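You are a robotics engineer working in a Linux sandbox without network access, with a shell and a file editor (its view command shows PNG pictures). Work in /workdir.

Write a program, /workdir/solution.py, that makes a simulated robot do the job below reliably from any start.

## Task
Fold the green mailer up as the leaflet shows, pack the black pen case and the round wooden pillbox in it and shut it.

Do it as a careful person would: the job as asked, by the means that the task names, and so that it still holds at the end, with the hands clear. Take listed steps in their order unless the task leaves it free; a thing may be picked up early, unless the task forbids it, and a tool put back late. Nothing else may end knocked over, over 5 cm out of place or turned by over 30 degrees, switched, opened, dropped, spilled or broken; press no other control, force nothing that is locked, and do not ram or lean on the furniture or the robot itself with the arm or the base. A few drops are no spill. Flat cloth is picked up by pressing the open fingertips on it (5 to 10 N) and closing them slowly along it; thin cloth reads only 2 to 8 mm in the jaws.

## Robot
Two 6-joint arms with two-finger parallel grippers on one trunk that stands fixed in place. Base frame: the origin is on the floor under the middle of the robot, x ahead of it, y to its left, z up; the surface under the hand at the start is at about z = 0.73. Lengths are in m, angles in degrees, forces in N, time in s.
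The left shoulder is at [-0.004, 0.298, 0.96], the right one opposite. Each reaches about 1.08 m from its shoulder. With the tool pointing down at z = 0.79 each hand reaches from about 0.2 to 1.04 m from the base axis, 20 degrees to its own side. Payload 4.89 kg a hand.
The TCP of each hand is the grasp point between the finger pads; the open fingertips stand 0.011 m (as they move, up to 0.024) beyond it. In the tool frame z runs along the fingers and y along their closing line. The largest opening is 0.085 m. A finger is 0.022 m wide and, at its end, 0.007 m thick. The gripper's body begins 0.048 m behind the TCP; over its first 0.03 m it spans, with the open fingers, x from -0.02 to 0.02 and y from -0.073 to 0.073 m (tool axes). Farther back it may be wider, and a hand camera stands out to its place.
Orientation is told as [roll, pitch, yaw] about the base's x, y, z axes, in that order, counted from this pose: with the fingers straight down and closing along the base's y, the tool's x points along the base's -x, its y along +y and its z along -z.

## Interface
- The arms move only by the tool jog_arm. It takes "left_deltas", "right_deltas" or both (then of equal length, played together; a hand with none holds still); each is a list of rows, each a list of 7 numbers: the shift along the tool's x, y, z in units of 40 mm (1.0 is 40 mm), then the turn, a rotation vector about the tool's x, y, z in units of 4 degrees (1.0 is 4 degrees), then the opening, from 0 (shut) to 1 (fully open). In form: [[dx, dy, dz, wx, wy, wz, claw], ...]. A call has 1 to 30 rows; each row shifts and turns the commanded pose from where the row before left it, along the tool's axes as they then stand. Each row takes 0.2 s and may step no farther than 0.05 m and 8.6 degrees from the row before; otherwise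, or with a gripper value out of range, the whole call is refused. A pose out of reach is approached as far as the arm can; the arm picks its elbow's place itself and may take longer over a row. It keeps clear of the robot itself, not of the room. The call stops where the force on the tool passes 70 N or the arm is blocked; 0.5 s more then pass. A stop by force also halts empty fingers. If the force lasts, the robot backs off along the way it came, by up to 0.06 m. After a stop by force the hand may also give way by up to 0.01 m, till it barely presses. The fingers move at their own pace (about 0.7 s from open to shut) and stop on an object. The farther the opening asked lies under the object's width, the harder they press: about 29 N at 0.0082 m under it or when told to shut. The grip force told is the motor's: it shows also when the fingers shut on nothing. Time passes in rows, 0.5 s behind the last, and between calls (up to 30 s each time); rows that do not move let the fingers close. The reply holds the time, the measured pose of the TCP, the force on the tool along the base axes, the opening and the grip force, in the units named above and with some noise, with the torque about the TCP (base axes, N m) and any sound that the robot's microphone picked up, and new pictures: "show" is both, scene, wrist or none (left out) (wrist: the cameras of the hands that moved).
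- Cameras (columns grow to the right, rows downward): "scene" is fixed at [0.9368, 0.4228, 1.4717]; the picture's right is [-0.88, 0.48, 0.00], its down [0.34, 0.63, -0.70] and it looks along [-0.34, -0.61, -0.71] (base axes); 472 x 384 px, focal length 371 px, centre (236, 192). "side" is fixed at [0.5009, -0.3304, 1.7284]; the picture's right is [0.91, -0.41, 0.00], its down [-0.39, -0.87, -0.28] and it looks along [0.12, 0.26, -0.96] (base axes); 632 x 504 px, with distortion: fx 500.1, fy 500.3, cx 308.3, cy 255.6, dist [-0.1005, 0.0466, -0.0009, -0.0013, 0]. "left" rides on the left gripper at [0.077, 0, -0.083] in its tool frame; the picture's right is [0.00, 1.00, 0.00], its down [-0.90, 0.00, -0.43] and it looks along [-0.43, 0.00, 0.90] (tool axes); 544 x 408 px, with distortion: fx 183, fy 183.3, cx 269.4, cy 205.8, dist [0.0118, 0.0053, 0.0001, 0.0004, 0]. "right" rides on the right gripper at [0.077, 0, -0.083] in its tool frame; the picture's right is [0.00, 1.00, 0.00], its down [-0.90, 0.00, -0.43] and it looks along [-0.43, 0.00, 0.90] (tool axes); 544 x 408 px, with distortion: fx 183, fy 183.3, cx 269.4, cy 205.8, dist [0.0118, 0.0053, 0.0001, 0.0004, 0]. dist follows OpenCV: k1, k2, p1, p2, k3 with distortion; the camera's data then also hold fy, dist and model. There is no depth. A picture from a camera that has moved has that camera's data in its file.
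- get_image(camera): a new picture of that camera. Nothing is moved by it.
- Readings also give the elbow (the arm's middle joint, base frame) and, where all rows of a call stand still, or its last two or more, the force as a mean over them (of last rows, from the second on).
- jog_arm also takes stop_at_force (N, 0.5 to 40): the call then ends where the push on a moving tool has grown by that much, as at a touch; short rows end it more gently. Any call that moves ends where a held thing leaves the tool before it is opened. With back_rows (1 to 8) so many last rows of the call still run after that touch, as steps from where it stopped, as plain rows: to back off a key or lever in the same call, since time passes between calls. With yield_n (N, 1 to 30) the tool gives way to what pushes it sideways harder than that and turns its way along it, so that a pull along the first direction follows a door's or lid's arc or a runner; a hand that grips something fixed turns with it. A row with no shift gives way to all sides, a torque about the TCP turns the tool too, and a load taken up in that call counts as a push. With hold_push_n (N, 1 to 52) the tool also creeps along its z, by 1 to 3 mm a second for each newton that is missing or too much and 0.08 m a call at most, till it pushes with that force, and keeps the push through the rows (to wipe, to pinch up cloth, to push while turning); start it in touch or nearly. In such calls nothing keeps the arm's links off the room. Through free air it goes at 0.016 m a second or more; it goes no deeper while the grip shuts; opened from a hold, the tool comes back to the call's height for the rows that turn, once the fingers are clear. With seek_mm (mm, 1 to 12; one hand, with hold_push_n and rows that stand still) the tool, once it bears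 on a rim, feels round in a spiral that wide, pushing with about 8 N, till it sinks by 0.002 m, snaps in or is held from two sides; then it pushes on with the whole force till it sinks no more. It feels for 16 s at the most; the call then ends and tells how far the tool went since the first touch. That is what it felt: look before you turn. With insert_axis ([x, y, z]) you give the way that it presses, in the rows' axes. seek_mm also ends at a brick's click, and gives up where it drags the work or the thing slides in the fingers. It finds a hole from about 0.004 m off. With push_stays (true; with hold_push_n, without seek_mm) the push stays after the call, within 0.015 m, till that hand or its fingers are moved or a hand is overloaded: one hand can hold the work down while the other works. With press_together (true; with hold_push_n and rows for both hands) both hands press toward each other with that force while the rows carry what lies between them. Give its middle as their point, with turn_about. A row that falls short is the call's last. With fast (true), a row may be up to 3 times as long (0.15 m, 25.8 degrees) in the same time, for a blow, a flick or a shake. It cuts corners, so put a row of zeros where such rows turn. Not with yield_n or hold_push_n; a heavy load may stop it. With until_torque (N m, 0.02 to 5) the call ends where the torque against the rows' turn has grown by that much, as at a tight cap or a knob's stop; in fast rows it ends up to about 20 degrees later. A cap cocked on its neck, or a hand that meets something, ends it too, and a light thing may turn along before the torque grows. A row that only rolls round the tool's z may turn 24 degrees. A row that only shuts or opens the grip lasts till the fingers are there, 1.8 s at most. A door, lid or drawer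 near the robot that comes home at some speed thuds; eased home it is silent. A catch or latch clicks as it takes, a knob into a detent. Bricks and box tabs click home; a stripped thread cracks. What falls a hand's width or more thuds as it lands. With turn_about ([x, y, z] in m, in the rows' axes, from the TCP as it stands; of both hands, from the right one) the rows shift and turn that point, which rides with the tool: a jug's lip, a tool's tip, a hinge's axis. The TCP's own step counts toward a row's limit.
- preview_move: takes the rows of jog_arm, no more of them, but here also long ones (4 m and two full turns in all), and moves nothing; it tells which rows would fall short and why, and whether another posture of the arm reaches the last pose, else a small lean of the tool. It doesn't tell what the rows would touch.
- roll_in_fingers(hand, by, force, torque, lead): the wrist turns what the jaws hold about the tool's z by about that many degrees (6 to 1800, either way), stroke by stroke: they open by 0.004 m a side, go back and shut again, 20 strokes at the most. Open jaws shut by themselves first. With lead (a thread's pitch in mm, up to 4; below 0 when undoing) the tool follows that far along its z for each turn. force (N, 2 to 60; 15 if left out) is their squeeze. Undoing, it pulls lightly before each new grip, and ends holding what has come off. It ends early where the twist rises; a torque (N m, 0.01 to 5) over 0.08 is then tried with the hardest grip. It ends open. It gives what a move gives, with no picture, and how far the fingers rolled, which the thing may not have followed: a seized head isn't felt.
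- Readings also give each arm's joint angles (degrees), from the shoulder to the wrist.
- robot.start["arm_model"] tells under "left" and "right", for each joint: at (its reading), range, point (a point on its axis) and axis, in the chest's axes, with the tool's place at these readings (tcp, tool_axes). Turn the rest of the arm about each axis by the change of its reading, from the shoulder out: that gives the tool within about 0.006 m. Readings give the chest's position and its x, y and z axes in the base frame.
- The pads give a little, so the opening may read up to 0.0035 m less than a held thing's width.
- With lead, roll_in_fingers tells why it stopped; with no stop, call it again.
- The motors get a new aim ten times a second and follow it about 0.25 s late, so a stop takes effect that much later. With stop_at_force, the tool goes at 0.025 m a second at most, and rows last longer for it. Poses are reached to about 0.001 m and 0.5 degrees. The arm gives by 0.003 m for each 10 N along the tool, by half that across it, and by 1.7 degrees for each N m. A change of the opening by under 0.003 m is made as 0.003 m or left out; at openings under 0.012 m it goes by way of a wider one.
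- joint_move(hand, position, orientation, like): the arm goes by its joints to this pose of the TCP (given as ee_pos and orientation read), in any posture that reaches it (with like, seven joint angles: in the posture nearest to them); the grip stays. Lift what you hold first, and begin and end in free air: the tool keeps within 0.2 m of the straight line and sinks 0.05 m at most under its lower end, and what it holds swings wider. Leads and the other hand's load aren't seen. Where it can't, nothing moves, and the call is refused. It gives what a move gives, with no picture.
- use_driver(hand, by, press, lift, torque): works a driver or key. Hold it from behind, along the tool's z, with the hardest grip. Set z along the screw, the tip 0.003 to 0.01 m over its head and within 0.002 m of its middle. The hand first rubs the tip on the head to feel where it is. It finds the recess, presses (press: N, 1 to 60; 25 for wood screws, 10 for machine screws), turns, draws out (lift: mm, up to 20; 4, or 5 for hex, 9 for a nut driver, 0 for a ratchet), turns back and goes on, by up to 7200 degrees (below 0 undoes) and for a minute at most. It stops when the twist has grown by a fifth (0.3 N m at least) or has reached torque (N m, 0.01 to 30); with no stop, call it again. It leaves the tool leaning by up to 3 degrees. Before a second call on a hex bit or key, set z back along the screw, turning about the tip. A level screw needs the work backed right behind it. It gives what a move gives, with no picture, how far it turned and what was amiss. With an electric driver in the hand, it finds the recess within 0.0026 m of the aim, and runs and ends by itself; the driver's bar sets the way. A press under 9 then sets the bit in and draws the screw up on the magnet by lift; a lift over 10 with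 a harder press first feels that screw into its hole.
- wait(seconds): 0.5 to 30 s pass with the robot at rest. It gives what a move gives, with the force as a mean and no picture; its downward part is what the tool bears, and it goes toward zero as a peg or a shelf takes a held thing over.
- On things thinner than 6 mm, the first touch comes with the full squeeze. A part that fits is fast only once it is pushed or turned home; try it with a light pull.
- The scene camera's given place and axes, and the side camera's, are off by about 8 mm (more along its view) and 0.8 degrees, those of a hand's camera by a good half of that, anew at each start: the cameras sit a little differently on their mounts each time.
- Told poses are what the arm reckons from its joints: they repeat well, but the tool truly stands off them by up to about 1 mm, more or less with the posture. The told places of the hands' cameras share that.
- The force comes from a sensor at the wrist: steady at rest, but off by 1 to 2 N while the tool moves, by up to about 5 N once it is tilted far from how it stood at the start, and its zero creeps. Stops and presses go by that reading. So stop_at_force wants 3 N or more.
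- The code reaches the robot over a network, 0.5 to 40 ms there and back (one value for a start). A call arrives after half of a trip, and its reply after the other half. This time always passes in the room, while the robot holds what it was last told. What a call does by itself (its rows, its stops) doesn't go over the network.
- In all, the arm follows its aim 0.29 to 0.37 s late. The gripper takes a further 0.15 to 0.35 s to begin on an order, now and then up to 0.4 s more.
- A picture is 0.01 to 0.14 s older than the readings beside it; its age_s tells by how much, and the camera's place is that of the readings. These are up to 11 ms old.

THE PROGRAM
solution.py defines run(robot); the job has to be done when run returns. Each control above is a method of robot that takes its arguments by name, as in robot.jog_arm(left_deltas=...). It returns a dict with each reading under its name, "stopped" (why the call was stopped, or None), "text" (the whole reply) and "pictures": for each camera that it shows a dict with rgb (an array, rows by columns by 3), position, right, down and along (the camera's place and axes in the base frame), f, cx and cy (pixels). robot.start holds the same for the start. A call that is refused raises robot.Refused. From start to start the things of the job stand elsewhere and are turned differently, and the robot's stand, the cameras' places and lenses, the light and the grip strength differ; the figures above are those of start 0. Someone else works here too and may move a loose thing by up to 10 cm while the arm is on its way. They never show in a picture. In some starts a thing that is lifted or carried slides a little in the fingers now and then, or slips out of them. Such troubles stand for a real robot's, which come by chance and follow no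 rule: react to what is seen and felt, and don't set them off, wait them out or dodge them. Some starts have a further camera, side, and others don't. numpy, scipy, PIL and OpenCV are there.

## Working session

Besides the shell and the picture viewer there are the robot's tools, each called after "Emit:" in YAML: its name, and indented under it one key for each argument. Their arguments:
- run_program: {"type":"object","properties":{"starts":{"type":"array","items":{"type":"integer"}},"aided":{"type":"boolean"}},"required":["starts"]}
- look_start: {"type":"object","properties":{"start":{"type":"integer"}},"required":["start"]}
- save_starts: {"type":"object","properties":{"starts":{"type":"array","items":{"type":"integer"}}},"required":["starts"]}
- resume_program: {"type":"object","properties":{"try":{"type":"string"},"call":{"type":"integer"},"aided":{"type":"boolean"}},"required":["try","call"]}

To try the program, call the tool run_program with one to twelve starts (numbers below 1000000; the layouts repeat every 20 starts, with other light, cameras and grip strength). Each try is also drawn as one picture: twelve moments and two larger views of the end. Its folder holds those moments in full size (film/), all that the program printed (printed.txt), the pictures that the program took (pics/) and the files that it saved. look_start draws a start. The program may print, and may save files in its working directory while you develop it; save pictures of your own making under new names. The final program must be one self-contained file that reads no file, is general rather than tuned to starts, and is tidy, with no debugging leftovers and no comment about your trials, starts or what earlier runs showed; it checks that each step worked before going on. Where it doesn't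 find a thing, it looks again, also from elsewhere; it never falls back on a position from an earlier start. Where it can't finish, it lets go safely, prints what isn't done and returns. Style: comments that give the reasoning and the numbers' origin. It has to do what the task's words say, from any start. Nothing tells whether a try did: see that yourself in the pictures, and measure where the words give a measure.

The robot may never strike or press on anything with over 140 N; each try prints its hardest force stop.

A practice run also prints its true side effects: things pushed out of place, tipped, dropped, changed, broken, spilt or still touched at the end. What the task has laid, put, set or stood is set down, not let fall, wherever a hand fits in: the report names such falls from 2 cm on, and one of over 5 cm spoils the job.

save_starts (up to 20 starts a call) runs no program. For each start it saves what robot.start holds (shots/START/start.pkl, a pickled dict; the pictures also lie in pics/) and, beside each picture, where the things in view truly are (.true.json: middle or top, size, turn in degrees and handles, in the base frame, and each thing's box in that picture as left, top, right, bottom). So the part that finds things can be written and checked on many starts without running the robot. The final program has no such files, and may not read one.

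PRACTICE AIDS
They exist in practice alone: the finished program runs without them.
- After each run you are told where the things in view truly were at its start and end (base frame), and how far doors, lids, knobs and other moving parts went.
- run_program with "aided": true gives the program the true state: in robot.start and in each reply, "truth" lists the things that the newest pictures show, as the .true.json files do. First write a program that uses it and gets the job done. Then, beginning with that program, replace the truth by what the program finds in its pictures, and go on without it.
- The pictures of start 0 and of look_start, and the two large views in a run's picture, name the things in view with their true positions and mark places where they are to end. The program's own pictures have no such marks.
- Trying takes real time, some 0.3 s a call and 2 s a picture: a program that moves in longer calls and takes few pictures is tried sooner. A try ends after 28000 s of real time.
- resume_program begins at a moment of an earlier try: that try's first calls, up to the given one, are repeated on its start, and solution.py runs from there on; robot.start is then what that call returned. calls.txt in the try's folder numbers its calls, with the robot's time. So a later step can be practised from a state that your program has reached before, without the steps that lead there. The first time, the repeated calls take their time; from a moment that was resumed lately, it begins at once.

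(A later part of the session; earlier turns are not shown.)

Emit:
run_program:
  starts: [119,117,122,124]
  aided: true

```text
start 119: the program ran to its end; ended at 671 s after 364 calls; force stops 0; side effects: none; picture: runs/049_start119/film.png
truly, at the start (base frame, m): green mailer middle [0.457, 0.058, 0.731], turned -53.0 degrees; black pen case middle [0.642, -0.31, 0.739], turned 152.0 degrees; green mailer inside top [0.46, 0.06, 0.733], turned -53.0 degrees; round wooden pillbox middle [0.524, -0.277, 0.74], turned 8.0 degrees; green mailer lid middle [0.598, 0.163, 0.731], turned to -0.0 degrees (shut 90.0, open 0.0); green mailer tuck flap middle [0.665, 0.213, 0.731], turned to -0.0 degrees (shut 90.0, open 0.0); green mailer right lid wing middle [0.662, 0.078, 0.731], turned to 0.0 degrees (shut 90.0, open 0.0); green mailer back wall middle [0.528, 0.111, 0.731], turned to -0.0 degrees (shut 90.0, open 0.0); green mailer left lid wing middle [0.535, 0.249, 0.731], turned to 0.0 degrees (shut 90.0, open 0.0); green mailer right back ear middle [0.596, 0.018, 0.731], turned to 0.0 degrees (shut 90.0, open 0.0); green mailer left back ear middle [0.458, 0.203, 0.731], turned to 0.0 degrees (shut 90.0, open 0.0); mailer leaflet middle [0.863, 0.009, 0.863], turned -86.0 degrees; green mailer right outer wall middle [0.532, -0.043, 0.731], turned to -0.0 degrees (shut 90.0, open 0.0); green mailer right inner wall middle [0.574, -0.1, 0.731], turned to 0.0 degrees (shut 90.0, open 0.0); green mailer right wall top middle [0.553, -0.072, 0.731], turned to 0.0 degrees (shut 90.0, open 0.0); black spacer middle [0.55, 0.395, 0.747], turned -90.0 degrees
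truly, at the end (base frame, m): green mailer middle [0.444, 0.065, 0.731], turned -91.0 degrees; black pen case middle [0.48, 0.064, 0.742], turned -92.0 degrees; green mailer inside top [0.448, 0.065, 0.733], turned -91.0 degrees; round wooden pillbox middle [0.429, 0.066, 0.743], turned 36.0 degrees; green mailer left wall top middle [0.446, 0.155, 0.797], turned to 90.1 degrees (shut 90.0, open 0.0); green mailer right wall top middle [0.442, -0.025, 0.796], turned to 93.3 degrees (shut 90.0, open 0.0); green mailer left back ear middle [0.477, 0.154, 0.762], turned to 89.5 degrees (shut 90.0, open 0.0); green mailer right back ear middle [0.472, -0.026, 0.762], turned to 89.5 degrees (shut 90.0, open 0.0); green mailer left lid wing middle [0.447, 0.147, 0.77], turned to 89.1 degrees (shut 90.0, open 0.0); green mailer right lid wing middle [0.443, -0.018, 0.77], turned to 89.1 degrees (shut 90.0, open 0.0); green mailer left outer wall middle [0.446, 0.158, 0.764], turned to 89.6 degrees (shut 90.0, open 0.0); green mailer right outer wall middle [0.441, -0.029, 0.764], turned to 89.6 degrees (shut 90.0, open 0.0); green mailer left inner wall middle [0.446, 0.151, 0.765], turned to 89.3 degrees (shut 90.0, open 0.0); green mailer right inner wall middle [0.442, -0.022, 0.764], turned to 86.0 degrees (shut 90.0, open 0.0); green mailer left front ear middle [0.414, 0.156, 0.763], turned to 89.5 degrees (shut 90.0, open 0.0); green mailer right front ear middle [0.41, -0.025, 0.763], turned to 89.5 degrees (shut 90.0, open 0.0)
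truly, parts that move: green mailer lid turns from 90 (shut) to 0 (open) degrees: -0 at the start, -39.1 to 91.3 on the way, 91.3 at the end; green mailer tuck flap turns from 90 (shut) to 0 (open) degrees: -0 at the start, -0 to 117.5 on the way, 88.4 at the end; green mailer right lid wing turns from 90 (shut) to 0 (open) degrees: 0 at the start, 0 to 159.6 on the way, 89.1 at the end; green mailer back wall turns from 90 (shut) to 0 (open) degrees: -0 at the start, -0 to 144.5 on the way, 91.1 at the end; green mailer left lid wing turns from 90 (shut) to 0 (open) degrees: 0 at the start, 0 to 159.2 on the way, 89.1 at the end; green mailer right back ear turns from 90 (shut) to 0 (open) degrees: 0 at the start, -19 to 155.5 on the way, 89.5 at the end; green mailer left back ear turns from 90 (shut) to 0 (open) degrees: 0 at the start, -19 to 162.2 on the way, 89.5 at the end; green mailer right outer wall turns from 90 (shut) to 0 (open) degrees: -0 at the start, -0 to 90.4 on the way, 89.6 at the end
The mailer is folded, packed and shut.

start 117: the program ran to its end; ended at 591 s after 304 calls; force stops 0; side effects: none; picture: runs/049_start117/film.png
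truly, at the start (base frame, m): green mailer middle [0.522, -0.023, 0.731], turned -88.0 degrees; black pen case middle [0.785, -0.282, 0.739], turned 151.0 degrees; green mailer inside top [0.526, -0.023, 0.733], turned -88.0 degrees; round wooden pillbox middle [0.658, -0.239, 0.74], turned 148.0 degrees; green mailer right inner wall middle [0.527, -0.22, 0.731], turned to 0.0 degrees (shut 90.0, open 0.0); green mailer right wall top middle [0.526, -0.185, 0.731], turned to 0.0 degrees (shut 90.0, open 0.0); green mailer right back ear middle [0.613, -0.135, 0.731], turned to 0.0 degrees (shut 90.0, open 0.0); green mailer left back ear middle [0.606, 0.095, 0.731], turned to 0.0 degrees (shut 90.0, open 0.0); green mailer right outer wall middle [0.525, -0.149, 0.731], turned to -0.0 degrees (shut 90.0, open 0.0); green mailer right lid wing middle [0.701, -0.124, 0.731], turned to 0.0 degrees (shut 90.0, open 0.0); green mailer left lid wing middle [0.696, 0.088, 0.731], turned to 0.0 degrees (shut 90.0, open 0.0); green mailer left outer wall middle [0.519, 0.103, 0.731], turned to -0.0 degrees (shut 90.0, open 0.0); green mailer left wall top middle [0.518, 0.139, 0.731], turned to 0.0 degrees (shut 90.0, open 0.0); green mailer left inner wall middle [0.517, 0.174, 0.731], turned to 0.0 degrees (shut 90.0, open 0.0); green mailer back wall middle [0.611, -0.02, 0.731], turned to -0.0 degrees (shut 90.0, open 0.0); green mailer lid middle [0.698, -0.018, 0.731], turned to -0.0 degrees (shut 90.0, open 0.0)
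truly, at the end (base frame, m): green mailer middle [0.535, -0.019, 0.731], turned -86.0 degrees; black pen case middle [0.571, -0.019, 0.742], turned -86.0 degrees; green mailer inside top [0.539, -0.019, 0.733], turned -86.0 degrees; round wooden pillbox middle [0.516, -0.02, 0.743], turned 167.0 degrees; green mailer left wall top middle [0.529, 0.071, 0.797], turned to 89.8 degrees (shut 90.0, open 0.0); green mailer right wall top middle [0.54, -0.109, 0.796], turned to 93.3 degrees (shut 90.0, open 0.0); green mailer right back ear middle [0.571, -0.107, 0.762], turned to 89.5 degrees (shut 90.0, open 0.0); green mailer left back ear middle [0.56, 0.073, 0.762], turned to 89.5 degrees (shut 90.0, open 0.0); green mailer left lid wing middle [0.531, 0.063, 0.77], turned to 89.1 degrees (shut 90.0, open 0.0); green mailer right lid wing middle [0.541, -0.101, 0.77], turned to 89.1 degrees (shut 90.0, open 0.0); green mailer left outer wall middle [0.529, 0.074, 0.764], turned to 89.6 degrees (shut 90.0, open 0.0); green mailer right outer wall middle [0.54, -0.112, 0.764], turned to 89.6 degrees (shut 90.0, open 0.0); green mailer left inner wall middle [0.529, 0.067, 0.765], turned to 89.6 degrees (shut 90.0, open 0.0); green mailer right inner wall middle [0.54, -0.105, 0.764], turned to 86.0 degrees (shut 90.0, open 0.0); green mailer left front ear middle [0.497, 0.069, 0.763], turned to 89.5 degrees (shut 90.0, open 0.0); green mailer right front ear middle [0.508, -0.111, 0.763], turned to 89.5 degrees (shut 90.0, open 0.0)
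truly, parts that move: green mailer right inner wall turns from 90 (shut) to 0 (open) degrees: 0 at the start, 0 to 109.6 on the way, 86 at the end; green mailer right wall top turns from 90 (shut) to 0 (open) degrees: 0 at the start, 0 to 98.4 on the way, 93.3 at the end; green mailer right back ear turns from 90 (shut) to 0 (open) degrees: 0 at the start, -19.7 to 154.3 on the way, 89.5 at the end; green mailer left back ear turns from 90 (shut) to 0 (open) degrees: 0 at the start, -19.7 to 160.5 on the way, 89.5 at the end; green mailer right outer wall turns from 90 (shut) to 0 (open) degrees: -0 at the start, -0.3 to 90.4 on the way, 89.6 at the end; green mailer right lid wing turns from 90 (shut) to 0 (open) degrees: 0 at the start, 0 to 158.6 on the way, 89.1 at the end; green mailer left lid wing turns from 90 (shut) to 0 (open) degrees: 0 at the start, 0 to 158.5 on the way, 89.1 at the end; green mailer left outer wall turns from 90 (shut) to 0 (open) degrees: -0 at the start, -0.4 to 90.5 on the way, 89.6 at the end
The mailer is folded, packed and shut.

start 122: the program ran to its end; ended at 610 s after 321 calls; force stops 0; side effects: none; picture: runs/049_start122/film.png
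truly, at the start (base frame, m): green mailer middle [0.699, -0.071, 0.731], turned -31.0 degrees; black pen case middle [0.695, -0.374, 0.739], turned -97.0 degrees; green mailer inside top [0.701, -0.067, 0.733], turned -31.0 degrees; round wooden pillbox middle [0.594, -0.267, 0.74], turned -131.0 degrees; green mailer left inner wall middle [0.529, 0.03, 0.731], turned to 0.0 degrees (shut 90.0, open 0.0); green mailer left wall top middle [0.559, 0.012, 0.731], turned to -0.0 degrees (shut 90.0, open 0.0); green mailer left back ear middle [0.644, 0.063, 0.731], turned to 0.0 degrees (shut 90.0, open 0.0); green mailer left outer wall middle [0.59, -0.006, 0.731], turned to -0.0 degrees (shut 90.0, open 0.0); green mailer left lid wing middle [0.697, 0.135, 0.731], turned to 0.0 degrees (shut 90.0, open 0.0); green mailer left front ear middle [0.555, -0.087, 0.731], turned to -0.0 degrees (shut 90.0, open 0.0); green mailer back wall middle [0.744, 0.006, 0.731], turned to -0.0 degrees (shut 90.0, open 0.0); green mailer lid middle [0.788, 0.081, 0.731], turned to -0.0 degrees (shut 90.0, open 0.0); knurled brass nut middle [0.64, 0.395, 0.745], turned -90.0 degrees; green mailer tuck flap middle [0.831, 0.153, 0.731], turned to -0.0 degrees (shut 90.0, open 0.0); green mailer front wall middle [0.653, -0.147, 0.731], turned to 0.0 degrees (shut 90.0, open 0.0); steel bush middle [0.695, 0.395, 0.744], turned -90.0 degrees
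truly, at the end (base frame, m): green mailer middle [0.586, 0.032, 0.731], turned -92.0 degrees; black pen case middle [0.621, 0.032, 0.742], turned -92.0 degrees; green mailer inside top [0.59, 0.031, 0.733], turned -92.0 degrees; round wooden pillbox middle [0.57, 0.034, 0.743], turned -103.0 degrees; green mailer right wall top middle [0.583, -0.059, 0.796], turned to 93.1 degrees (shut 90.0, open 0.0); green mailer left wall top middle [0.588, 0.122, 0.797], turned to 88.8 degrees (shut 90.0, open 0.0); green mailer right back ear middle [0.614, -0.059, 0.762], turned to 89.5 degrees (shut 90.0, open 0.0); green mailer right lid wing middle [0.584, -0.051, 0.77], turned to 89.1 degrees (shut 90.0, open 0.0); green mailer left back ear middle [0.619, 0.121, 0.762], turned to 89.5 degrees (shut 90.0, open 0.0); green mailer right outer wall middle [0.583, -0.062, 0.764], turned to 89.6 degrees (shut 90.0, open 0.0); green mailer left lid wing middle [0.589, 0.114, 0.77], turned to 89.1 degrees (shut 90.0, open 0.0); green mailer left outer wall middle [0.588, 0.125, 0.764], turned to 89.6 degrees (shut 90.0, open 0.0); green mailer right inner wall middle [0.583, -0.055, 0.764], turned to 86.2 degrees (shut 90.0, open 0.0); green mailer left inner wall middle [0.588, 0.118, 0.765], turned to 90.6 degrees (shut 90.0, open 0.0); green mailer right front ear middle [0.551, -0.058, 0.763], turned to 89.5 degrees (shut 90.0, open 0.0); green mailer left front ear middle [0.556, 0.122, 0.763], turned to 89.5 degrees (shut 90.0, open 0.0)
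truly, parts that move: green mailer left inner wall turns from 90 (shut) to 0 (open) degrees: 0 at the start, 0 to 123.1 on the way, 90.6 at the end; green mailer left wall top turns from 90 (shut) to 0 (open) degrees: -0 at the start, -0.3 to 89.7 on the way, 88.8 at the end; green mailer left back ear turns from 90 (shut) to 0 (open) degrees: 0 at the start, -18.2 to 161.5 on the way, 89.5 at the end; green mailer left outer wall turns from 90 (shut) to 0 (open) degrees: -0 at the start, -1.1 to 90.5 on the way, 89.6 at the end; green mailer left lid wing turns from 90 (shut) to 0 (open) degrees: 0 at the start, 0 to 158.5 on the way, 89.1 at the end; green mailer left front ear turns from 90 (shut) to 0 (open) degrees: -0 at the start, -22.1 to 165.1 on the way, 89.5 at the end; green mailer back wall turns from 90 (shut) to 0 (open) degrees: -0 at the start, -0 to 144.2 on the way, 91.2 at the end; green mailer lid turns from 90 (shut) to 0 (open) degrees: -0 at the start, -37.8 to 91.3 on the way, 91.2 at the end
The mailer is folded, packed and shut.

start 124: the program ran to its end; ended at 636 s after 350 calls; force stops 0; side effects: none; picture: runs/049_start124/film.png
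truly, at the start (base frame, m): green mailer middle [0.569, -0.199, 0.731], turned -63.0 degrees; black pen case middle [0.813, -0.378, 0.739], turned 23.0 degrees; green mailer inside top [0.573, -0.197, 0.733], turned -63.0 degrees; round wooden pillbox middle [0.555, -0.476, 0.74], turned -19.0 degrees; green mailer left back ear middle [0.596, -0.057, 0.731], turned to 0.0 degrees (shut 90.0, open 0.0); green mailer left wall top middle [0.497, -0.054, 0.731], turned to 0.0 degrees (shut 90.0, open 0.0); green mailer left inner wall middle [0.481, -0.022, 0.731], turned to 0.0 degrees (shut 90.0, open 0.0); green mailer left outer wall middle [0.513, -0.086, 0.731], turned to -0.0 degrees (shut 90.0, open 0.0); green mailer left lid wing middle [0.68, -0.025, 0.731], turned to 0.0 degrees (shut 90.0, open 0.0); green mailer back wall middle [0.649, -0.159, 0.731], turned to -0.0 degrees (shut 90.0, open 0.0); green mailer left front ear middle [0.439, -0.135, 0.731], turned to -0.0 degrees (shut 90.0, open 0.0); green mailer lid middle [0.727, -0.12, 0.731], turned to -0.0 degrees (shut 90.0, open 0.0); green mailer front wall middle [0.49, -0.238, 0.731], turned to 0.0 degrees (shut 90.0, open 0.0); green mailer tuck flap middle [0.802, -0.083, 0.731], turned to -0.0 degrees (shut 90.0, open 0.0); green mailer right front ear middle [0.542, -0.341, 0.731], turned to -0.0 degrees (shut 90.0, open 0.0); green mailer right back ear middle [0.699, -0.263, 0.731], turned to 0.0 degrees (shut 90.0, open 0.0)
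truly, at the end (base frame, m): green mailer middle [0.545, -0.055, 0.731], turned -91.0 degrees; black pen case middle [0.582, -0.054, 0.742], turned 89.0 degrees; green mailer inside top [0.549, -0.055, 0.733], turned -91.0 degrees; round wooden pillbox middle [0.529, -0.055, 0.743], turned 26.0 degrees; green mailer left wall top middle [0.546, 0.035, 0.797], turned to 88.9 degrees (shut 90.0, open 0.0); green mailer right wall top middle [0.544, -0.145, 0.796], turned to 94.1 degrees (shut 90.0, open 0.0); green mailer right back ear middle [0.575, -0.145, 0.762], turned to 89.5 degrees (shut 90.0, open 0.0); green mailer left back ear middle [0.577, 0.035, 0.762], turned to 89.5 degrees (shut 90.0, open 0.0); green mailer right lid wing middle [0.545, -0.137, 0.77], turned to 89.1 degrees (shut 90.0, open 0.0); green mailer left lid wing middle [0.547, 0.027, 0.77], turned to 89.3 degrees (shut 90.0, open 0.0); green mailer left outer wall middle [0.546, 0.039, 0.764], turned to 89.6 degrees (shut 90.0, open 0.0); green mailer right outer wall middle [0.544, -0.149, 0.764], turned to 89.6 degrees (shut 90.0, open 0.0); green mailer left inner wall middle [0.546, 0.031, 0.765], turned to 90.5 degrees (shut 90.0, open 0.0); green mailer right inner wall middle [0.544, -0.141, 0.764], turned to 85.3 degrees (shut 90.0, open 0.0); green mailer left front ear middle [0.514, 0.035, 0.763], turned to 89.5 degrees (shut 90.0, open 0.0); green mailer right front ear middle [0.512, -0.145, 0.763], turned to 89.5 degrees (shut 90.0, open 0.0)
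truly, parts that move: green mailer left back ear turns from 90 (shut) to 0 (open) degrees: 0 at the start, -21.1 to 162.7 on the way, 89.5 at the end; green mailer left wall top turns from 90 (shut) to 0 (open) degrees: 0 at the start, -0.3 to 89.4 on the way, 88.9 at the end; green mailer left inner wall turns from 90 (shut) to 0 (open) degrees: 0 at the start, 0 to 122.8 on the way, 90.5 at the end; green mailer left outer wall turns from 90 (shut) to 0 (open) degrees: -0 at the start, -0 to 90.5 on the way, 89.6 at the end; green mailer left lid wing turns from 90 (shut) to 0 (open) degrees: 0 at the start, 0 to 161 on the way, 89.3 at the end; green mailer back wall turns from 90 (shut) to 0 (open) degrees: -0 at the start, -0 to 145.3 on the way, 91.2 at the end; green mailer left front ear turns from 90 (shut) to 0 (open) degrees: -0 at the start, -21.5 to 165.6 on the way, 89.5 at the end; green mailer lid turns from 90 (shut) to 0 (open) degrees: -0 at the start, -37.1 to 91.3 on the way, 91.2 at the end
The mailer is folded, packed and shut.
```

```bash
cd /workdir; ls; ls runs | tail -20; wc -l src/*.py; cat dev/hook.py; cat dev/build.py
```

```text
a.png
dev
dump.py
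dump2.py
m0.png
m1.png
pics
runs
shots
solution.py
src
start0
044_start0
044_start21
045_start100
045_start101
045_start102
045_start103
045_start104
045_start105
045_start106
045_start107
045_start108
045_start109
046_start118
046_start120
047_start120
048_start120
049_start117
049_start119
049_start122
049_start124
  211 src/1_core.py
  249 src/2_view.py
  170 src/3_table.py
  237 src/4_paths.py
  623 src/5_job.py
 1490 total


# ======== dev hooks
import pickle, base64, zlib, traceback, json
np.set_printoptions(precision=1, suppress=True, linewidth=200)
SHORT={'front wall':'F','back wall':'B','lid':'lid','tuck flap':'flap','flap':'flap'}
for _s in ('left','right'):
    for _a,_b in (('front ear','fe'),('back ear','be'),('outer wall','out'),('wall top','top'),('inner wall','in'),('lid wing','wing'),('wing','wing')): SHORT[_s+' '+_a]=_b+_s[0].upper()
TRUE={}; LOG=open('log.txt','w')
def log(*a): print(*a,file=LOG,flush=True)
class Spy:
    def __init__(s,r): s.r=r; s.start=r.start; s.n=0; s.Refused=r.Refused; s.note(r.start); s.pics=[]
    def note(s,r):
        T=r.get('truth') or []
        if isinstance(T,dict): T=T.get('things',[])
        for t in T:
            n=t['name'].replace('green mailer ','')
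            if 'now' in t: TRUE[SHORT.get(n,n)]=t['now']
            elif t['name']=='green mailer': TRUE['base']=t
            elif 'pen' in n: TRUE['pen case']=t
            elif 'pill' in n: TRUE['pillbox']=t
        for line in r.get('text','').split('\n'):
            if s.n and line and not line.startswith(('left','right','chest','time_s','picture','truth')) and not r.get('pictures'): log(f'   >> {r.get("time_s")}',line[:110])
        return r
    def __getattr__(s,k):
        def f(**kw):
            s.n+=1; r=s.note(getattr(s.r,k)(**kw))
            if k=='jog_arm' and VERBOSE: log(f'      #{s.n} t={r["time_s"]:.1f} FL',np.array(r['left_wrist_force'])@(JOB.box.axes if JOB.box else np.eye(3)),'FR',np.array(r['right_wrist_force'])@(JOB.box.axes if JOB.box else np.eye(3)),f'o={1000*r["left_opening"]:.1f},{1000*r["right_opening"]:.1f}',traceback.extract_stack()[-4 if traceback.extract_stack()[-3].name=="go" else -3].line[:60])
            return r
        return f
def report(job,tag,free=()):
    b=TRUE.get('base'); e=''
    if b: e=f"err={job.box.from_base(1000*np.array(b['centre']))[:2]} {wrap(b['yaw']-job.box.yaw):.1f} tilt={b['tilt']}"
    log(f"  [{tag}] t={job.hands.reply['time_s']:.0f} {job.box.place} q={getattr(job,'agreement',0):.2f} {e}",' '.join(f"{SHORT[n]}~{job.folds[n]:.0f}" for n in free),'|',' '.join(f'{k}={v:.0f}' for k,v in sorted(TRUE.items()) if isinstance(v,float) and abs(v)>1.5))
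_look=Job.look
def _look2(self,*free,**kw):
    TRUE.clear(); before=(self.box,dict(self.folds)); v=_look(self,*free,**kw); report(self,'look' if not kw else 'look1',free)
    LOOKS.append((self.hands.reply['time_s'],[([c is w.camera for c in self.cameras.values()].index(True),w.picture) for w in v],[self.hands.opening(s) for s in NAME],before[0].place,before[1],free,dict(TRUE)))
    return v
Job.look=_look2; LOOKS=[]
def plain(o):
    if isinstance(o,Frame): return ('F',*o.origin.tolist(),float(o.yaw))
    return o
def state(job):
    t=job.table
    return dict(locked=set(job.locked),box=plain(job.box),folds=dict(job.folds),things={k:plain(v) for k,v in job.things.items()},roles=(job.opener,job.creaser),
      cams={s:(c.mount,c.table) for s,c in job.cameras.items()},table=(plain(t.frame),t.ends,t.depth,np.int8(np.clip(t.gaps,-100,100)),t.top))
def restore(job,d):
    F=lambda p:p and Frame(*p[1:])
    job.locked=d.get('locked',{s for s in NAME if NAME[s]+' inner wall' in d['folds']}); job.box=F(d['box']); job.folds=d['folds']; job.things={k:F(v) for k,v in d['things'].items()}; job.opener,job.creaser=d['roles']
    for s,(m,t) in d['cams'].items(): job.cameras[s].mount,job.cameras[s].table=m,t
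    job.table=Table.__new__(Table); job.table.frame=F(d['table'][0]); job.table.ends,job.table.depth=d['table'][1:3]; job.table.gaps=np.float32(d['table'][3]); job.table.top=d['table'][4]
Hands.force=lambda self,side: np.array(self.reply[NAME[side]+"_wrist_force"])
Hands.fingertip=lambda self,side: self.measured(side)[0]+self.measured(side)[1][:,2]*tip_length(self.opening(side))
_steps=Job.steps
def _steps2(job):
    global JOB,STEP
    JOB=job; first=0
    if RESUME: first,d=pickle.loads(zlib.decompress(base64.b64decode(RESUME))); restore(job,d)
    all_=_steps(job); STEP=iter([(i,s[0]) for i,s in enumerate(all_) if first<=i<=LAST])
    return all_[first:LAST+1]
Job.steps=_steps2; CK={}
_attempt=Job.attempt
def _attempt2(job,action,creases):
    i,what=next(STEP); log(i,what); job.why=job.gap=None
    def act():
        try: action()
        except Failed as e:
            log('  !! FAILED',e,[f'{f.name}:{f.line[:40]}' for f in traceback.extract_tb(e.__traceback__)[1:] if f.name not in('move','go')])
            if TRUE: T('failed')
            raise
    _attempt(job,act,creases)
    CK[i+1]=(job.robot.n,job.hands.reply['time_s'],state(job))
    if i==0: log('  table',job.table.frame.place,job.table.ends,round(job.table.depth),'mounts',*[c.mount for c in job.cameras.values()])
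    if job.gap is not None: log('  moved: why',job.why,'routegap',job.gap,'roles',job.opener,job.creaser)
    if i==0:
        for n,F in job.things.items(): log('  ',n,F and F.place,n in TRUE and (TRUE[n]['centre'],TRUE[n]['yaw']))
Job.attempt=_attempt2
_ft=find_thing
def find_thing(views,name,grid,floor,allowed=True):
    F=_ft(views,name,grid,floor,allowed); t=TRUE.get(name); FINDS.append((name,[([c is w.camera for c in JOB.cameras.values()].index(True),w.picture) for w in views] if len(views)<3 else None,floor,t))
    log(f'    find {name} {find_thing.score:.2f}',F and (JOB.box.from_base(F.origin)[:2],round(wrap(2*(F.yaw-JOB.box.yaw))/2)),'true',t and (JOB.box.from_base(1000*np.array(t['centre'])),round(wrap(2*(t['yaw']-JOB.box.yaw))/2),t['tilt']))
    return F
FINDS=[]
import builtins
def print(*a,**k):
    builtins.print(*a,**k)
    if 'file' not in k: log('  PRINT',*a)
_run=run
def run(robot):
    try: _run(Spy(robot))
    except Exception as e: log(traceback.format_exc()); print('EXC',repr(e))
    pickle.dump(CK,open('ck.pkl','wb')); pickle.dump((LOOKS,{s:(c.mount,c.table) for s,c in JOB.cameras.items()}),open('looks.pkl','wb')); pickle.dump(FINDS,open('finds.pkl','wb'))
def T(tag,cams=('side','scene','left','right')):
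    TRUE.clear(); h=JOB.hands
    for c in cams: JOB.robot.get_image(camera=c)
    b=TRUE.get('base'); A=JOB.box.axes
    log(f"  <{tag}> t={h.reply['time_s']:.0f}",b and (JOB.box.from_base(1000*np.array(b['centre'])),b['tilt']),' '.join(f'{k}={v:.1f}' for k,v in sorted(TRUE.items()) if isinstance(v,float) and abs(v)>1.5),'FL',h.force(LEFT)@A,'FR',h.force(RIGHT)@A,f'o={h.opening(LEFT):.1f},{h.opening(RIGHT):.1f}')
#!/usr/bin/env python
# build.py [last=N] [resume=RUN:STEP] [v=1] | final
import sys,glob,pickle,zlib,base64,ast
a=dict(x.split('=') if '=' in x else (x,1) for x in sys.argv[1:])
s=''.join(open(f).read() for f in sorted(glob.glob('/workdir/src/[0-9]_*.py')))
if 'final' not in a:
    res=None
    if 'resume' in a:
        r,i=a['resume'].split(':'); d=glob.glob(f'/workdir/runs/{r}*')[0]; n,t,st=pickle.load(open(glob.glob(d+'/**/ck.pkl',recursive=True)[0],'rb'))[int(i)]
        res=base64.b64encode(zlib.compress(pickle.dumps((int(i),st)),9)).decode()
        print(d,n,[l.strip() for l in open(d+'/calls.txt') if abs(float(l.split()[1])-t)<0.4])
    s+=open('/workdir/dev/hook.py').read()+f"\nRESUME={res!r}\nLAST={a.get('last',99)}\nVERBOSE={a.get('v',0)}\n"
    if 'extra' in a: s+=open(a['extra']).read()
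ast.parse(s); open('/workdir/solution.py','w').write(s); print('built',len(s.split('\n')))
```

```bash
cd /workdir; cat src/1_core.py
```

```text
"""Folds the green mailer, packs the pen case and the pillbox in it and shuts it.

Lengths are in mm, angles in degrees. The mailer's frame has its origin on the table under
the middle of the base, X to the right and Y toward the lid. Fingertip paths are written for
the right hand on the right half and mirrored for the left.
"""
import contextlib
import functools
import itertools
import math
import re

import cv2
import numpy as np
from scipy.optimize import least_squares
from scipy.spatial.transform import Rotation

LEFT, RIGHT = -1, 1                     # a side is also the sign of X there
NAME = {LEFT: "left", RIGHT: "right"}
DOWN = np.diag([-1.0, 1.0, -1.0])       # tool axes at orientation [0, 0, 0]
ACROSS, BACK, UP = np.eye(3)


class Failed(Exception):
    """A step did not work."""


# ---------------------------------------------------------------- geometry and arms

def sin(deg):
    return np.sin(np.radians(deg))


def cos(deg):
    return np.cos(np.radians(deg))


def turn(x, y, z):
    """Matrix of a rotation vector."""
    return Rotation.from_rotvec(np.radians([x, y, z])).as_matrix()


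def wrap(deg):
    return (deg + 180) % 360 - 180


def lack(value, wanted):
    return np.maximum(wanted - value, 0)


def bearing(vector):
    return np.degrees(np.arctan2(vector[..., 1], vector[..., 0]))


def sweep(first, last, step):
    """From first to last, both included, in steps of about that size."""
    return np.linspace(first, last, max(1, round(abs(last - first) / step)) + 1)


def tip_length(opening):
    """TCP to fingertip: 11 mm open, 24 mm shut, on the arc of the 57.5 mm finger link."""
    return math.sqrt(57.5 ** 2 - (opening / 2 - 5.7) ** 2) - 33


def lean(out, back, spin=0):
    """Tool axes of a right hand whose wrist leans toward +X (out) and +Y (back).

    At spin 0 the camera is toward -Y and the jaws close along X; at 90 it is toward +X.
    """
    return turn(-back, out, 0) @ turn(0, 0, spin + 90) @ DOWN


def touching(point, normal, axes):
    """Place of the shut fingertip (22 x 14 mm, 22 x 24 mm at 9 mm up) that rests on a plane."""
    corners = np.array([(x, y * k, z) for x in (-11, 11) for k in (-1, 1)
                        for y, z in ((7, 0), (12, -9))]) @ axes.T
    return point - np.min(corners @ normal) * normal


class Frame:
    """An upright frame on the table."""

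    def __init__(self, x, y, z, yaw):
        self.origin, self.yaw, self.axes = np.array([x, y, z], float), yaw, turn(0, 0, yaw)
        self.place = np.array([x, y, yaw], float)

    def moved_to(self, place):
        return Frame(*place[:2], self.origin[2], place[2])

    def to_base(self, points):
        return self.origin + np.asarray(points, float) @ self.axes.T

    def from_base(self, points):
        return (np.asarray(points, float) - self.origin) @ self.axes

    def pose(self, side, tip, axes, opening=0):
        """Hand pose from a fingertip place given for the right side, mirrored for the left."""
        mirror = np.diag([side, 1.0, 1.0])
        axes = self.axes @ mirror @ axes @ np.diag([1.0, side, 1.0])
        return self.to_base(mirror @ tip) - axes[:, 2] * tip_length(opening), axes, opening


def placed(places, points):
    """Points (m, 3) as they lie in each of the frames `places` (..., x y yaw): (..., m, 3)."""
    x, y, yaw = np.moveaxis(places, -1, 0)[..., None]
    u, v, z = np.transpose(points)
    return np.stack([x + cos(yaw) * u - sin(yaw) * v, y + sin(yaw) * u + cos(yaw) * v, z + 0 * x], -1)


def shoulder(side):
    return np.array([60.0, -420.0 * side, 960.0])


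def wrist_joints(side, tcp, along):
    """The three wrist joints, from the tool inward, for a TCP and the tool's direction.

    As in robot.start["arm_model"]: the last lies 242 mm behind the TCP and 133 mm inside the
    arm's plane, and the links between them are 100 and 127 mm long.
    """
    last = tcp - 242 * along
    away = last - shoulder(side)
    distance = np.maximum(np.linalg.norm(away[..., :2], axis=-1), 133)
    plane = bearing(away) - side * np.degrees(np.arcsin(133 / distance))
    inward = side * np.stack([-sin(plane), cos(plane), 0 * plane], -1)
    link = side * np.cross(along, inward)
    middle = last - 100 * link / np.linalg.norm(link, axis=-1, keepdims=True)
    return np.stack([last, middle, middle - 127 * inward])


def arm_slack(side, joints):
    """How far (mm) these wrist joints are from where the arm cannot bring them.

    Upper arm and forearm span 817 mm straight and 175 mm folded. The joints, 64 mm in radius,
    must also clear the trunk's beam, which ends at x = 150 and z = 800.
    """
    span = np.linalg.norm(joints[2] - shoulder(side), axis=-1)
    beam = np.hypot(np.maximum(joints[..., 0] - 150, 0), np.maximum(joints[..., 2] - 800, 0))
    return np.min([815 - span, span - 175, beam.min(0) - 64], 0)


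class Hands:
    """Plays poses (TCP, tool axes, opening) as rows of jog_arm."""

    def __init__(self, robot):
        self.robot, self.reply, self.clicks = robot, robot.start, 0
        self.aim = {side: (*self.measured(side), self.opening(side)) for side in NAME}

    def measured(self, side):
        axes = Rotation.from_euler("xyz", self.reply[NAME[side] + "_orientation"], degrees=True)
        return 1000 * np.array(self.reply[NAME[side] + "_ee_pos"]), axes.as_matrix() @ DOWN

    def opening(self, side):
        return min(85.0, max(0.0, 1000 * self.reply[NAME[side] + "_opening"]))

    def pinching(self, side):
        """Told to shut, the fingers have stopped on one to three layers of card."""
        return self.aim[side][2] == 0 and 1 < self.opening(side) < 15

    def wait(self, seconds):
        self.reply = self.robot.wait(seconds=seconds)

    @staticmethod
    def rows_to(starts, goals, step):
        """Splits the way into rows of at most `step` mm and 8 degrees: a list of {side: pose}."""
        spins = {side: Rotation.from_matrix(starts[side][1].T @ goal[1]).as_rotvec(degrees=True)
                 for side, goal in goals.items()}
        count = math.ceil(max(max(np.linalg.norm(goal[0] - starts[side][0]) / step,
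                                  np.linalg.norm(spins[side]) / 8, 1) for side, goal in goals.items()))
        return [{side: (starts[side][0] + part * (goal[0] - starts[side][0]),
                        starts[side][1] @ turn(*part * spins[side]), goal[2])
                 for side, goal in goals.items()} for part in np.arange(1, count + 1) / count]

    def move(self, paths, step=45, carrying=False, **options):
        """Runs {side: [pose, ...]}; a shorter path waits at its end.

        Gives False if it ended at the touch asked for or with the carried thing gone.
        """
        plan = []
        for i in range(max(map(len, paths.values()))):
            goals = {side: path[min(i, len(path) - 1)] for side, path in paths.items()}
            plan += self.rows_to(plan[-1] if plan else self.aim, goals, step)
        while plan:
            part, rows, wanted = plan[:30], {}, dict(self.aim)
            for side in part[0]:
                poses = [self.aim[side]] + [row[side] for row in part]
                rows[NAME[side] + "_deltas"] = [
                    [*(a[1].T @ (b[0] - a[0]) / 40).tolist(),
                     *(Rotation.from_matrix(a[1].T @ b[1]).as_rotvec(degrees=True) / 4).tolist(),
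                     float(b[2]) / 85] for a, b in zip(poses, poses[1:])]
            try:
                self.reply = self.robot.jog_arm(**rows, **options)
            except self.robot.Refused as refusal:
                raise Failed(f"a move was refused ({refusal})") from None
            self.clicks += self.reply["text"].count("click")
            why = self.reply["stopped"] or ("out of reach" in self.reply["text"] and "out of reach")
            if not why:
                self.aim.update(part[-1])
                plan = plan[30:]
                continue
            # A stop makes both arms take their measured poses as the new aims.
            row = re.search(r"row (\d+)", why)
            done = min(int(row.group(1)), len(part)) if row else len(part)
            wanted.update(part[done - 1])
            self.aim = {side: (*self.measured(side), wanted[side][2]) for side in NAME}
            if "as was asked" in why or ("left the tool" in why and carrying):
                return False
            if "left the tool" not in why:
                raise Failed(f"an arm was stopped ({why})")
            # Card that brushes both fingers counts as held; its parting is no reason to stop.
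            plan = self.rows_to(self.aim, wanted, step) + [{**wanted, **row} for row in plan[done:]]
        return True
```

```bash
cd /workdir; cat src/2_view.py
```

```text
# ---------------------------------------------------------------- pictures

GREEN = 0.17                            # greenness: the card has 0.3 or more, all else under 0.08


class Camera:
    """What is learnt about a camera: how it sits off its told mount, how it sees the table."""

    def __init__(self):
        self.mount = np.zeros(6)        # shift along its own axes, then a rotation vector
        self.table = np.zeros(3)


class View:
    """One picture, as greenness, blueness and lightness."""

    def __init__(self, picture, camera, opening=None):
        self.picture, self.camera = picture, camera
        # Log ratios do not change with shade; the 12 keeps grain in black parts from looking coloured.
        red, green, blue = cv2.split(np.log(cv2.GaussianBlur(np.float32(picture["rgb"]), (0, 0), 0.7) + 12))
        self.colour = np.dstack([green - (red + blue) / 2, blue - red, green])
        if opening is not None:
            # A hand's own fingers and links fill a wedge in the lower half of its picture.
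            rows, columns = np.indices(red.shape)
            x, y = (columns - picture["cx"]) / picture["f"], (rows - picture["cy"]) / picture["f"]
            wedge = opening / 230 + np.interp(y, [0.05, 0.28, 0.36, 1], [0.11, 0.2, 0.45, 1.6])
            self.colour[(y > 0.05) & (abs(x) < wedge)] = np.nan

    def eye(self, mount=None):
        """The camera's place and axes."""
        mount = self.camera.mount if mount is None else mount
        axes = np.column_stack([self.picture[name] for name in ("right", "down", "along")])
        return 1000 * np.asarray(self.picture["position"]) + axes @ mount[:3], axes @ turn(*mount[3:])

    def pixels(self, points, mount=None):
        """Columns and rows of points (..., 3); far outside the picture for what it cannot show."""
        position, axes = self.eye(mount)
        seen = (points - position) @ axes
        x, y = np.moveaxis(seen[..., :2] / np.maximum(seen[..., 2:], 1), -1, 0)
        k1, k2, p1, p2, k3 = self.picture.get("dist", np.zeros(5))
        square = np.minimum(x * x + y * y, 5)
        scale = 1 + square * (k1 + square * (k2 + square * k3))
        x, y = (x * scale + 2 * p1 * x * y + p2 * (square + 2 * x * x),
                y * scale + 2 * p2 * x * y + p1 * (square + 2 * y * y))
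        focal = self.picture["f"], self.picture.get("fy", self.picture["f"])
        return np.clip(np.stack([x, y], -1) * focal + (self.picture["cx"], self.picture["cy"]), -9999, 9999)

    def at(self, pixels):
        """The colour at a 2-d array of pixels; NaN where nothing is seen."""
        return cv2.remap(self.colour, np.float32(pixels), None, cv2.INTER_LINEAR, borderValue=(math.nan,) * 3)

    def sample(self, points):
        return self.at(self.pixels(points))

    def is_table(self, colour):
        """The table's blueness holds to 0.08 even in shade; floor and black things have 0.2 less."""
        off = colour - self.camera.table
        return (abs(off[..., 0]) < 0.1) & (abs(off[..., 1]) < 0.08) & (abs(off[..., 2]) < 1.2)

    def cover(self, outlines):
        """The pixels inside any of these outlines."""
        cover = np.zeros(self.colour.shape[:2], np.uint8)
        pixels = np.int32(8 * self.pixels(np.vstack(outlines)))
        for corners in np.split(pixels, np.cumsum([len(outline) for outline in outlines])[:-1]):
            cv2.fillPoly(cover, [corners], 1, shift=3)
        return cover


# ---------------------------------------------------------------- the mailer

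# Measured on pictures of the flat blank.
BOARD = 3.0
HINGE = 56.5                            # Y of the back wall's crease; the front one is opposite
FOLDED = 108.0                          # a crease keeps 0.6 of its deepest fold, so none rests beyond this
MIDDLE = np.array([0.0, 50.0, 0.0])     # the blank's centre of mass, and of the least circle round it
EAR = [(90, 59), (140, 59), (143, 62), (143, 103), (119, 118), (90, 121)]
WING = [(82, 124), (97, 128), (112, 138), (127, 153), (139, 172), (139, 205), (82, 223)]


def strip(*right_half):
    return [*right_half, *((-x, y) for x, y in reversed(right_half))]


def sideways(x, y, far_x, far_y):
    return [(x, -y), (far_x, -far_y), (far_x, far_y), (x, y)]


# name: (the panel it hangs on, a point of the crease, the axis it folds about, its outline)
PANELS = {
    "base": (None, (0, 0), (0, 0), strip((93.3, -HINGE), (93.3, HINGE))),
    "front wall": ("base", (0, -HINGE), (-1, 0), strip((90, -121), (90, -HINGE))),
    "back wall": ("base", (0, HINGE), (1, 0), strip((90, HINGE), (90, 121.5))),
    "lid": ("back wall", (0, 121.5), (1, 0), strip((82, 121.5), (82, 231.2))),
    "flap": ("lid", (0, 231.2), (1, 0), strip((78, 231.2), (78, 272), (73, 283), (62, 290))),
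    **{f"{NAME[side]} {name}": (parent.format(NAME[side]), (side * shape[0][0], 0), (0, -side),
                                [(side * x, y) for x, y in shape])
       for side in NAME for name, parent, shape in (
           ("front ear", "front wall", [(x, -y) for x, y in EAR]),
           ("back ear", "back wall", EAR),
           ("wing", "lid", WING),
           ("outer wall", "base", sideways(93.3, 58, 158.3, 58)),
           ("wall top", "{} outer wall", sideways(158.3, 54, 165.2, 54)),
           ("inner wall", "{} wall top", sideways(165.2, 53.5, 229, 51)))},
}
CORNERS = {name: np.array([(x, y, 0.0) for x, y in panel[3]]) for name, panel in PANELS.items()}


def rim(corners):
    """Points every 7 mm or so round an outline, and the outward normals there."""
    points, normals = [], []
    for a, b in zip(corners, np.roll(corners, -1, 0)):
        count = math.ceil(np.linalg.norm(b - a) / 7)
        normal = np.cross(b - a, UP) / np.linalg.norm(b - a)
        points += [a + (b - a) * (i + 0.5) / count for i in range(count)]
        normals += [normal * np.sign(normal @ (a - corners.mean(0)))] * count
    return np.array(points), np.array(normals)


RIMS = {name: rim(corners) for name, corners in CORNERS.items()}


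def panel_places(box, folds):
    """{panel: (axes, origin)} of each panel's middle plane, for {panel: angle of its crease}."""
    places = {None: (box.axes, box.origin + BOARD / 2 * UP)}
    for name, (parent, crease, way, _) in PANELS.items():
        axes, origin = places[parent]
        folded = axes @ turn(*folds.get(name, 0) * np.array([*way, 0]))
        places[name] = folded, origin + (axes - folded) @ (*crease, 0)
    del places[None]
    return places


def outlines(box, folds):
    return [origin + CORNERS[name] @ axes.T for name, (axes, origin) in panel_places(box, folds).items()]


def rims(box, folds, eye):
    """All rim points, and the ways along and out of the rim, on the faces toward the eye."""
    found = []
    for name, (axes, origin) in panel_places(box, folds).items():
        points, normals = (part @ axes.T for part in RIMS[name])
        lift = BOARD / 2 * np.sign((eye - origin) @ axes[:, 2]) * axes[:, 2]
        found.append((origin + lift + points, np.cross(axes[:, 2], normals), normals))
    return [np.vstack(column) for column in zip(*found)]


def changed(box, folds, free, values):
    """The mailer after a change in x, y, yaw and the creases named in `free`."""
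    return box.moved_to(box.place + values[:3]), {
        **folds, **{name: min(folds.get(name, 0) + change, FOLDED) for name, change in zip(free, values[3:])}}


def search_mailer(views, box, folds, free):
    """Coarse fit: the model covers as much green and as little table as it can.

    It finds creases 90 degrees from where they should be, and a box moved by 120 mm.
    """
    # What is neither may be a hand in front of the card, so it counts for little.
    votes = [np.select([view.colour[..., 0] > GREEN, view.is_table(view.colour), np.isnan(view.colour[..., 0])],
                       [1, -1, 0], -0.2) for view in views]

    def score(values):
        shape = outlines(*changed(box, folds, free, values))
        # A panel seen edge-on covers few pixels, so each mm or degree of change has to earn five.
        return sum(vote[view.cover(shape) > 0].sum() for view, vote in zip(views, votes)) - 5 * abs(values).sum()

    values, reaches = np.zeros(3 + len(free)), np.diag([120, 120, 32, *[90] * len(free)])
    for scale, reach in itertools.product((1, 0.6, 0.3, 0.3, 0.12, 0.12), reaches[::-1]):
        values = max((values + scale * part * reach for part in sweep(-1, 1, 0.25)), key=score)
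    return changed(box, folds, free, values)


def match_outline(view, box, folds, span):
    """Seeks the end of the green within `span` pixels of the model's silhouette.

    Gives the rim points that matched, their pixels and normals, and how many were in view.
    """
    points, along, outward = rims(box, folds, view.eye()[0])
    pixels = view.pixels(points)
    normals = (view.pixels(points + along) - pixels)[:, ::-1] * (1, -1)
    normals *= np.sign(np.sum(normals * (view.pixels(points + outward) - pixels), 1, keepdims=True))
    normals /= np.linalg.norm(normals, axis=1, keepdims=True) + 1e-9

    def across(steps):
        return np.float32(pixels[:, None] + normals[:, None] * np.array(steps)[:, None])

    steps = sweep(-span - 3, span + 3, 0.5)
    colour = view.at(across(steps))
    covered = cv2.remap(view.cover(outlines(box, folds)), across([-3, 3, 5, 7]), None, cv2.INTER_NEAREST)
    in_view = (covered == (1, 0, 0, 0)).all(1) & np.isfinite(colour).all((1, 2))
    # Where neither card nor table shows, a hand is in the way.
    in_view &= ((colour[..., 0] > GREEN) | view.is_table(colour)).mean(1) > 0.2
    index, found = [], []
    for i in np.flatnonzero(in_view):
        green = colour[i, :, 0]
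        ends = 6 + np.flatnonzero((green[6:-6] > GREEN) & (green[7:-5] <= GREEN))
        if len(ends):
            end = ends[np.argmin(abs(steps[ends]))]
            if green[end - 6:end].min() > GREEN > green[end + 1:end + 7].max():
                # Blur spreads the step; its middle is where half of it is made.
                share = (green[end - 5:end + 7] - green[end + 6]) / (green[end - 5] - green[end + 6])
                index.append(i)
                found.append(pixels[i] + normals[i] * (steps[end - 5] + 0.5 * np.clip(share, 0, 1).sum() - 0.25))
    return np.array(index, int), np.reshape(found, (-1, 2)), normals[index], int(in_view.sum())


def fit_mailer(views, box, folds, free=(), cameras=(), spans=(6, 3)):
    """Fine fit of the place, the creases named in `free` and the mounts of `cameras`.

    Gives the frame, the folds and the share of the silhouette in view that agrees to 1.5 px.
    """
    count = 3 + len(free)

    def mounts(values):
        return dict(zip(cameras, values[count + 1:].reshape(-1, 6)))

    def misses(values):
        state, errors = changed(box, folds, free, values), []
        for view, (index, found, normals, _) in zip(views, matches):
            pixels = view.pixels(rims(*state, view.eye()[0])[0][index], mounts(values).get(view.camera))
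            errors.append(np.sum((found - pixels) * normals, 1) - values[count])
        return np.concatenate([*errors, 0.5 * values / spread])

    # What the pictures leave open stays near its first value. After the mailer's own values come
    # the pixels by which blur widens the green, and the mounts with their stated errors.
    spread = np.array([15, 15, 5, *[10] * len(free), 0.1, *[5, 5, 7, 0.5, 0.5, 0.5] * len(cameras)])
    values = np.concatenate([np.zeros(count + 1), *(camera.mount for camera in cameras)])
    for span in spans:
        matches = [match_outline(view, *changed(box, folds, free, values), span) for view in views]
        fit = least_squares(misses, values, loss="soft_l1", f_scale=span / 8, x_scale=spread, max_nfev=8)
        values = fit.x
        for camera, mount in mounts(values).items():
            camera.mount = mount
    agreeing = np.sum(abs(fit.fun[:-len(values)]) < 1.5)
    return *changed(box, folds, free, values), agreeing / max(30, sum(match[3] for match in matches))


def ear_angle(views, box, folds, ear):
    """An ear stands before other card, so it is found where its rim shows the most contrast."""
    points, normals = (part[abs(RIMS[ear][0][:, 0]) > 95] for part in RIMS[ear])

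    def contrast(angle):
        axes, origin = panel_places(box, {**folds, ear: angle})[ear]
        across = origin + (points[:, None] + normals[:, None] * sweep(-5, 5, 1)[:, None]) @ axes.T
        return np.nansum([np.minimum(np.ptp(view.sample(across)[..., 2], axis=1), 0.5) for view in views])

    return max(sweep(-30, 130, 2), key=contrast)
```

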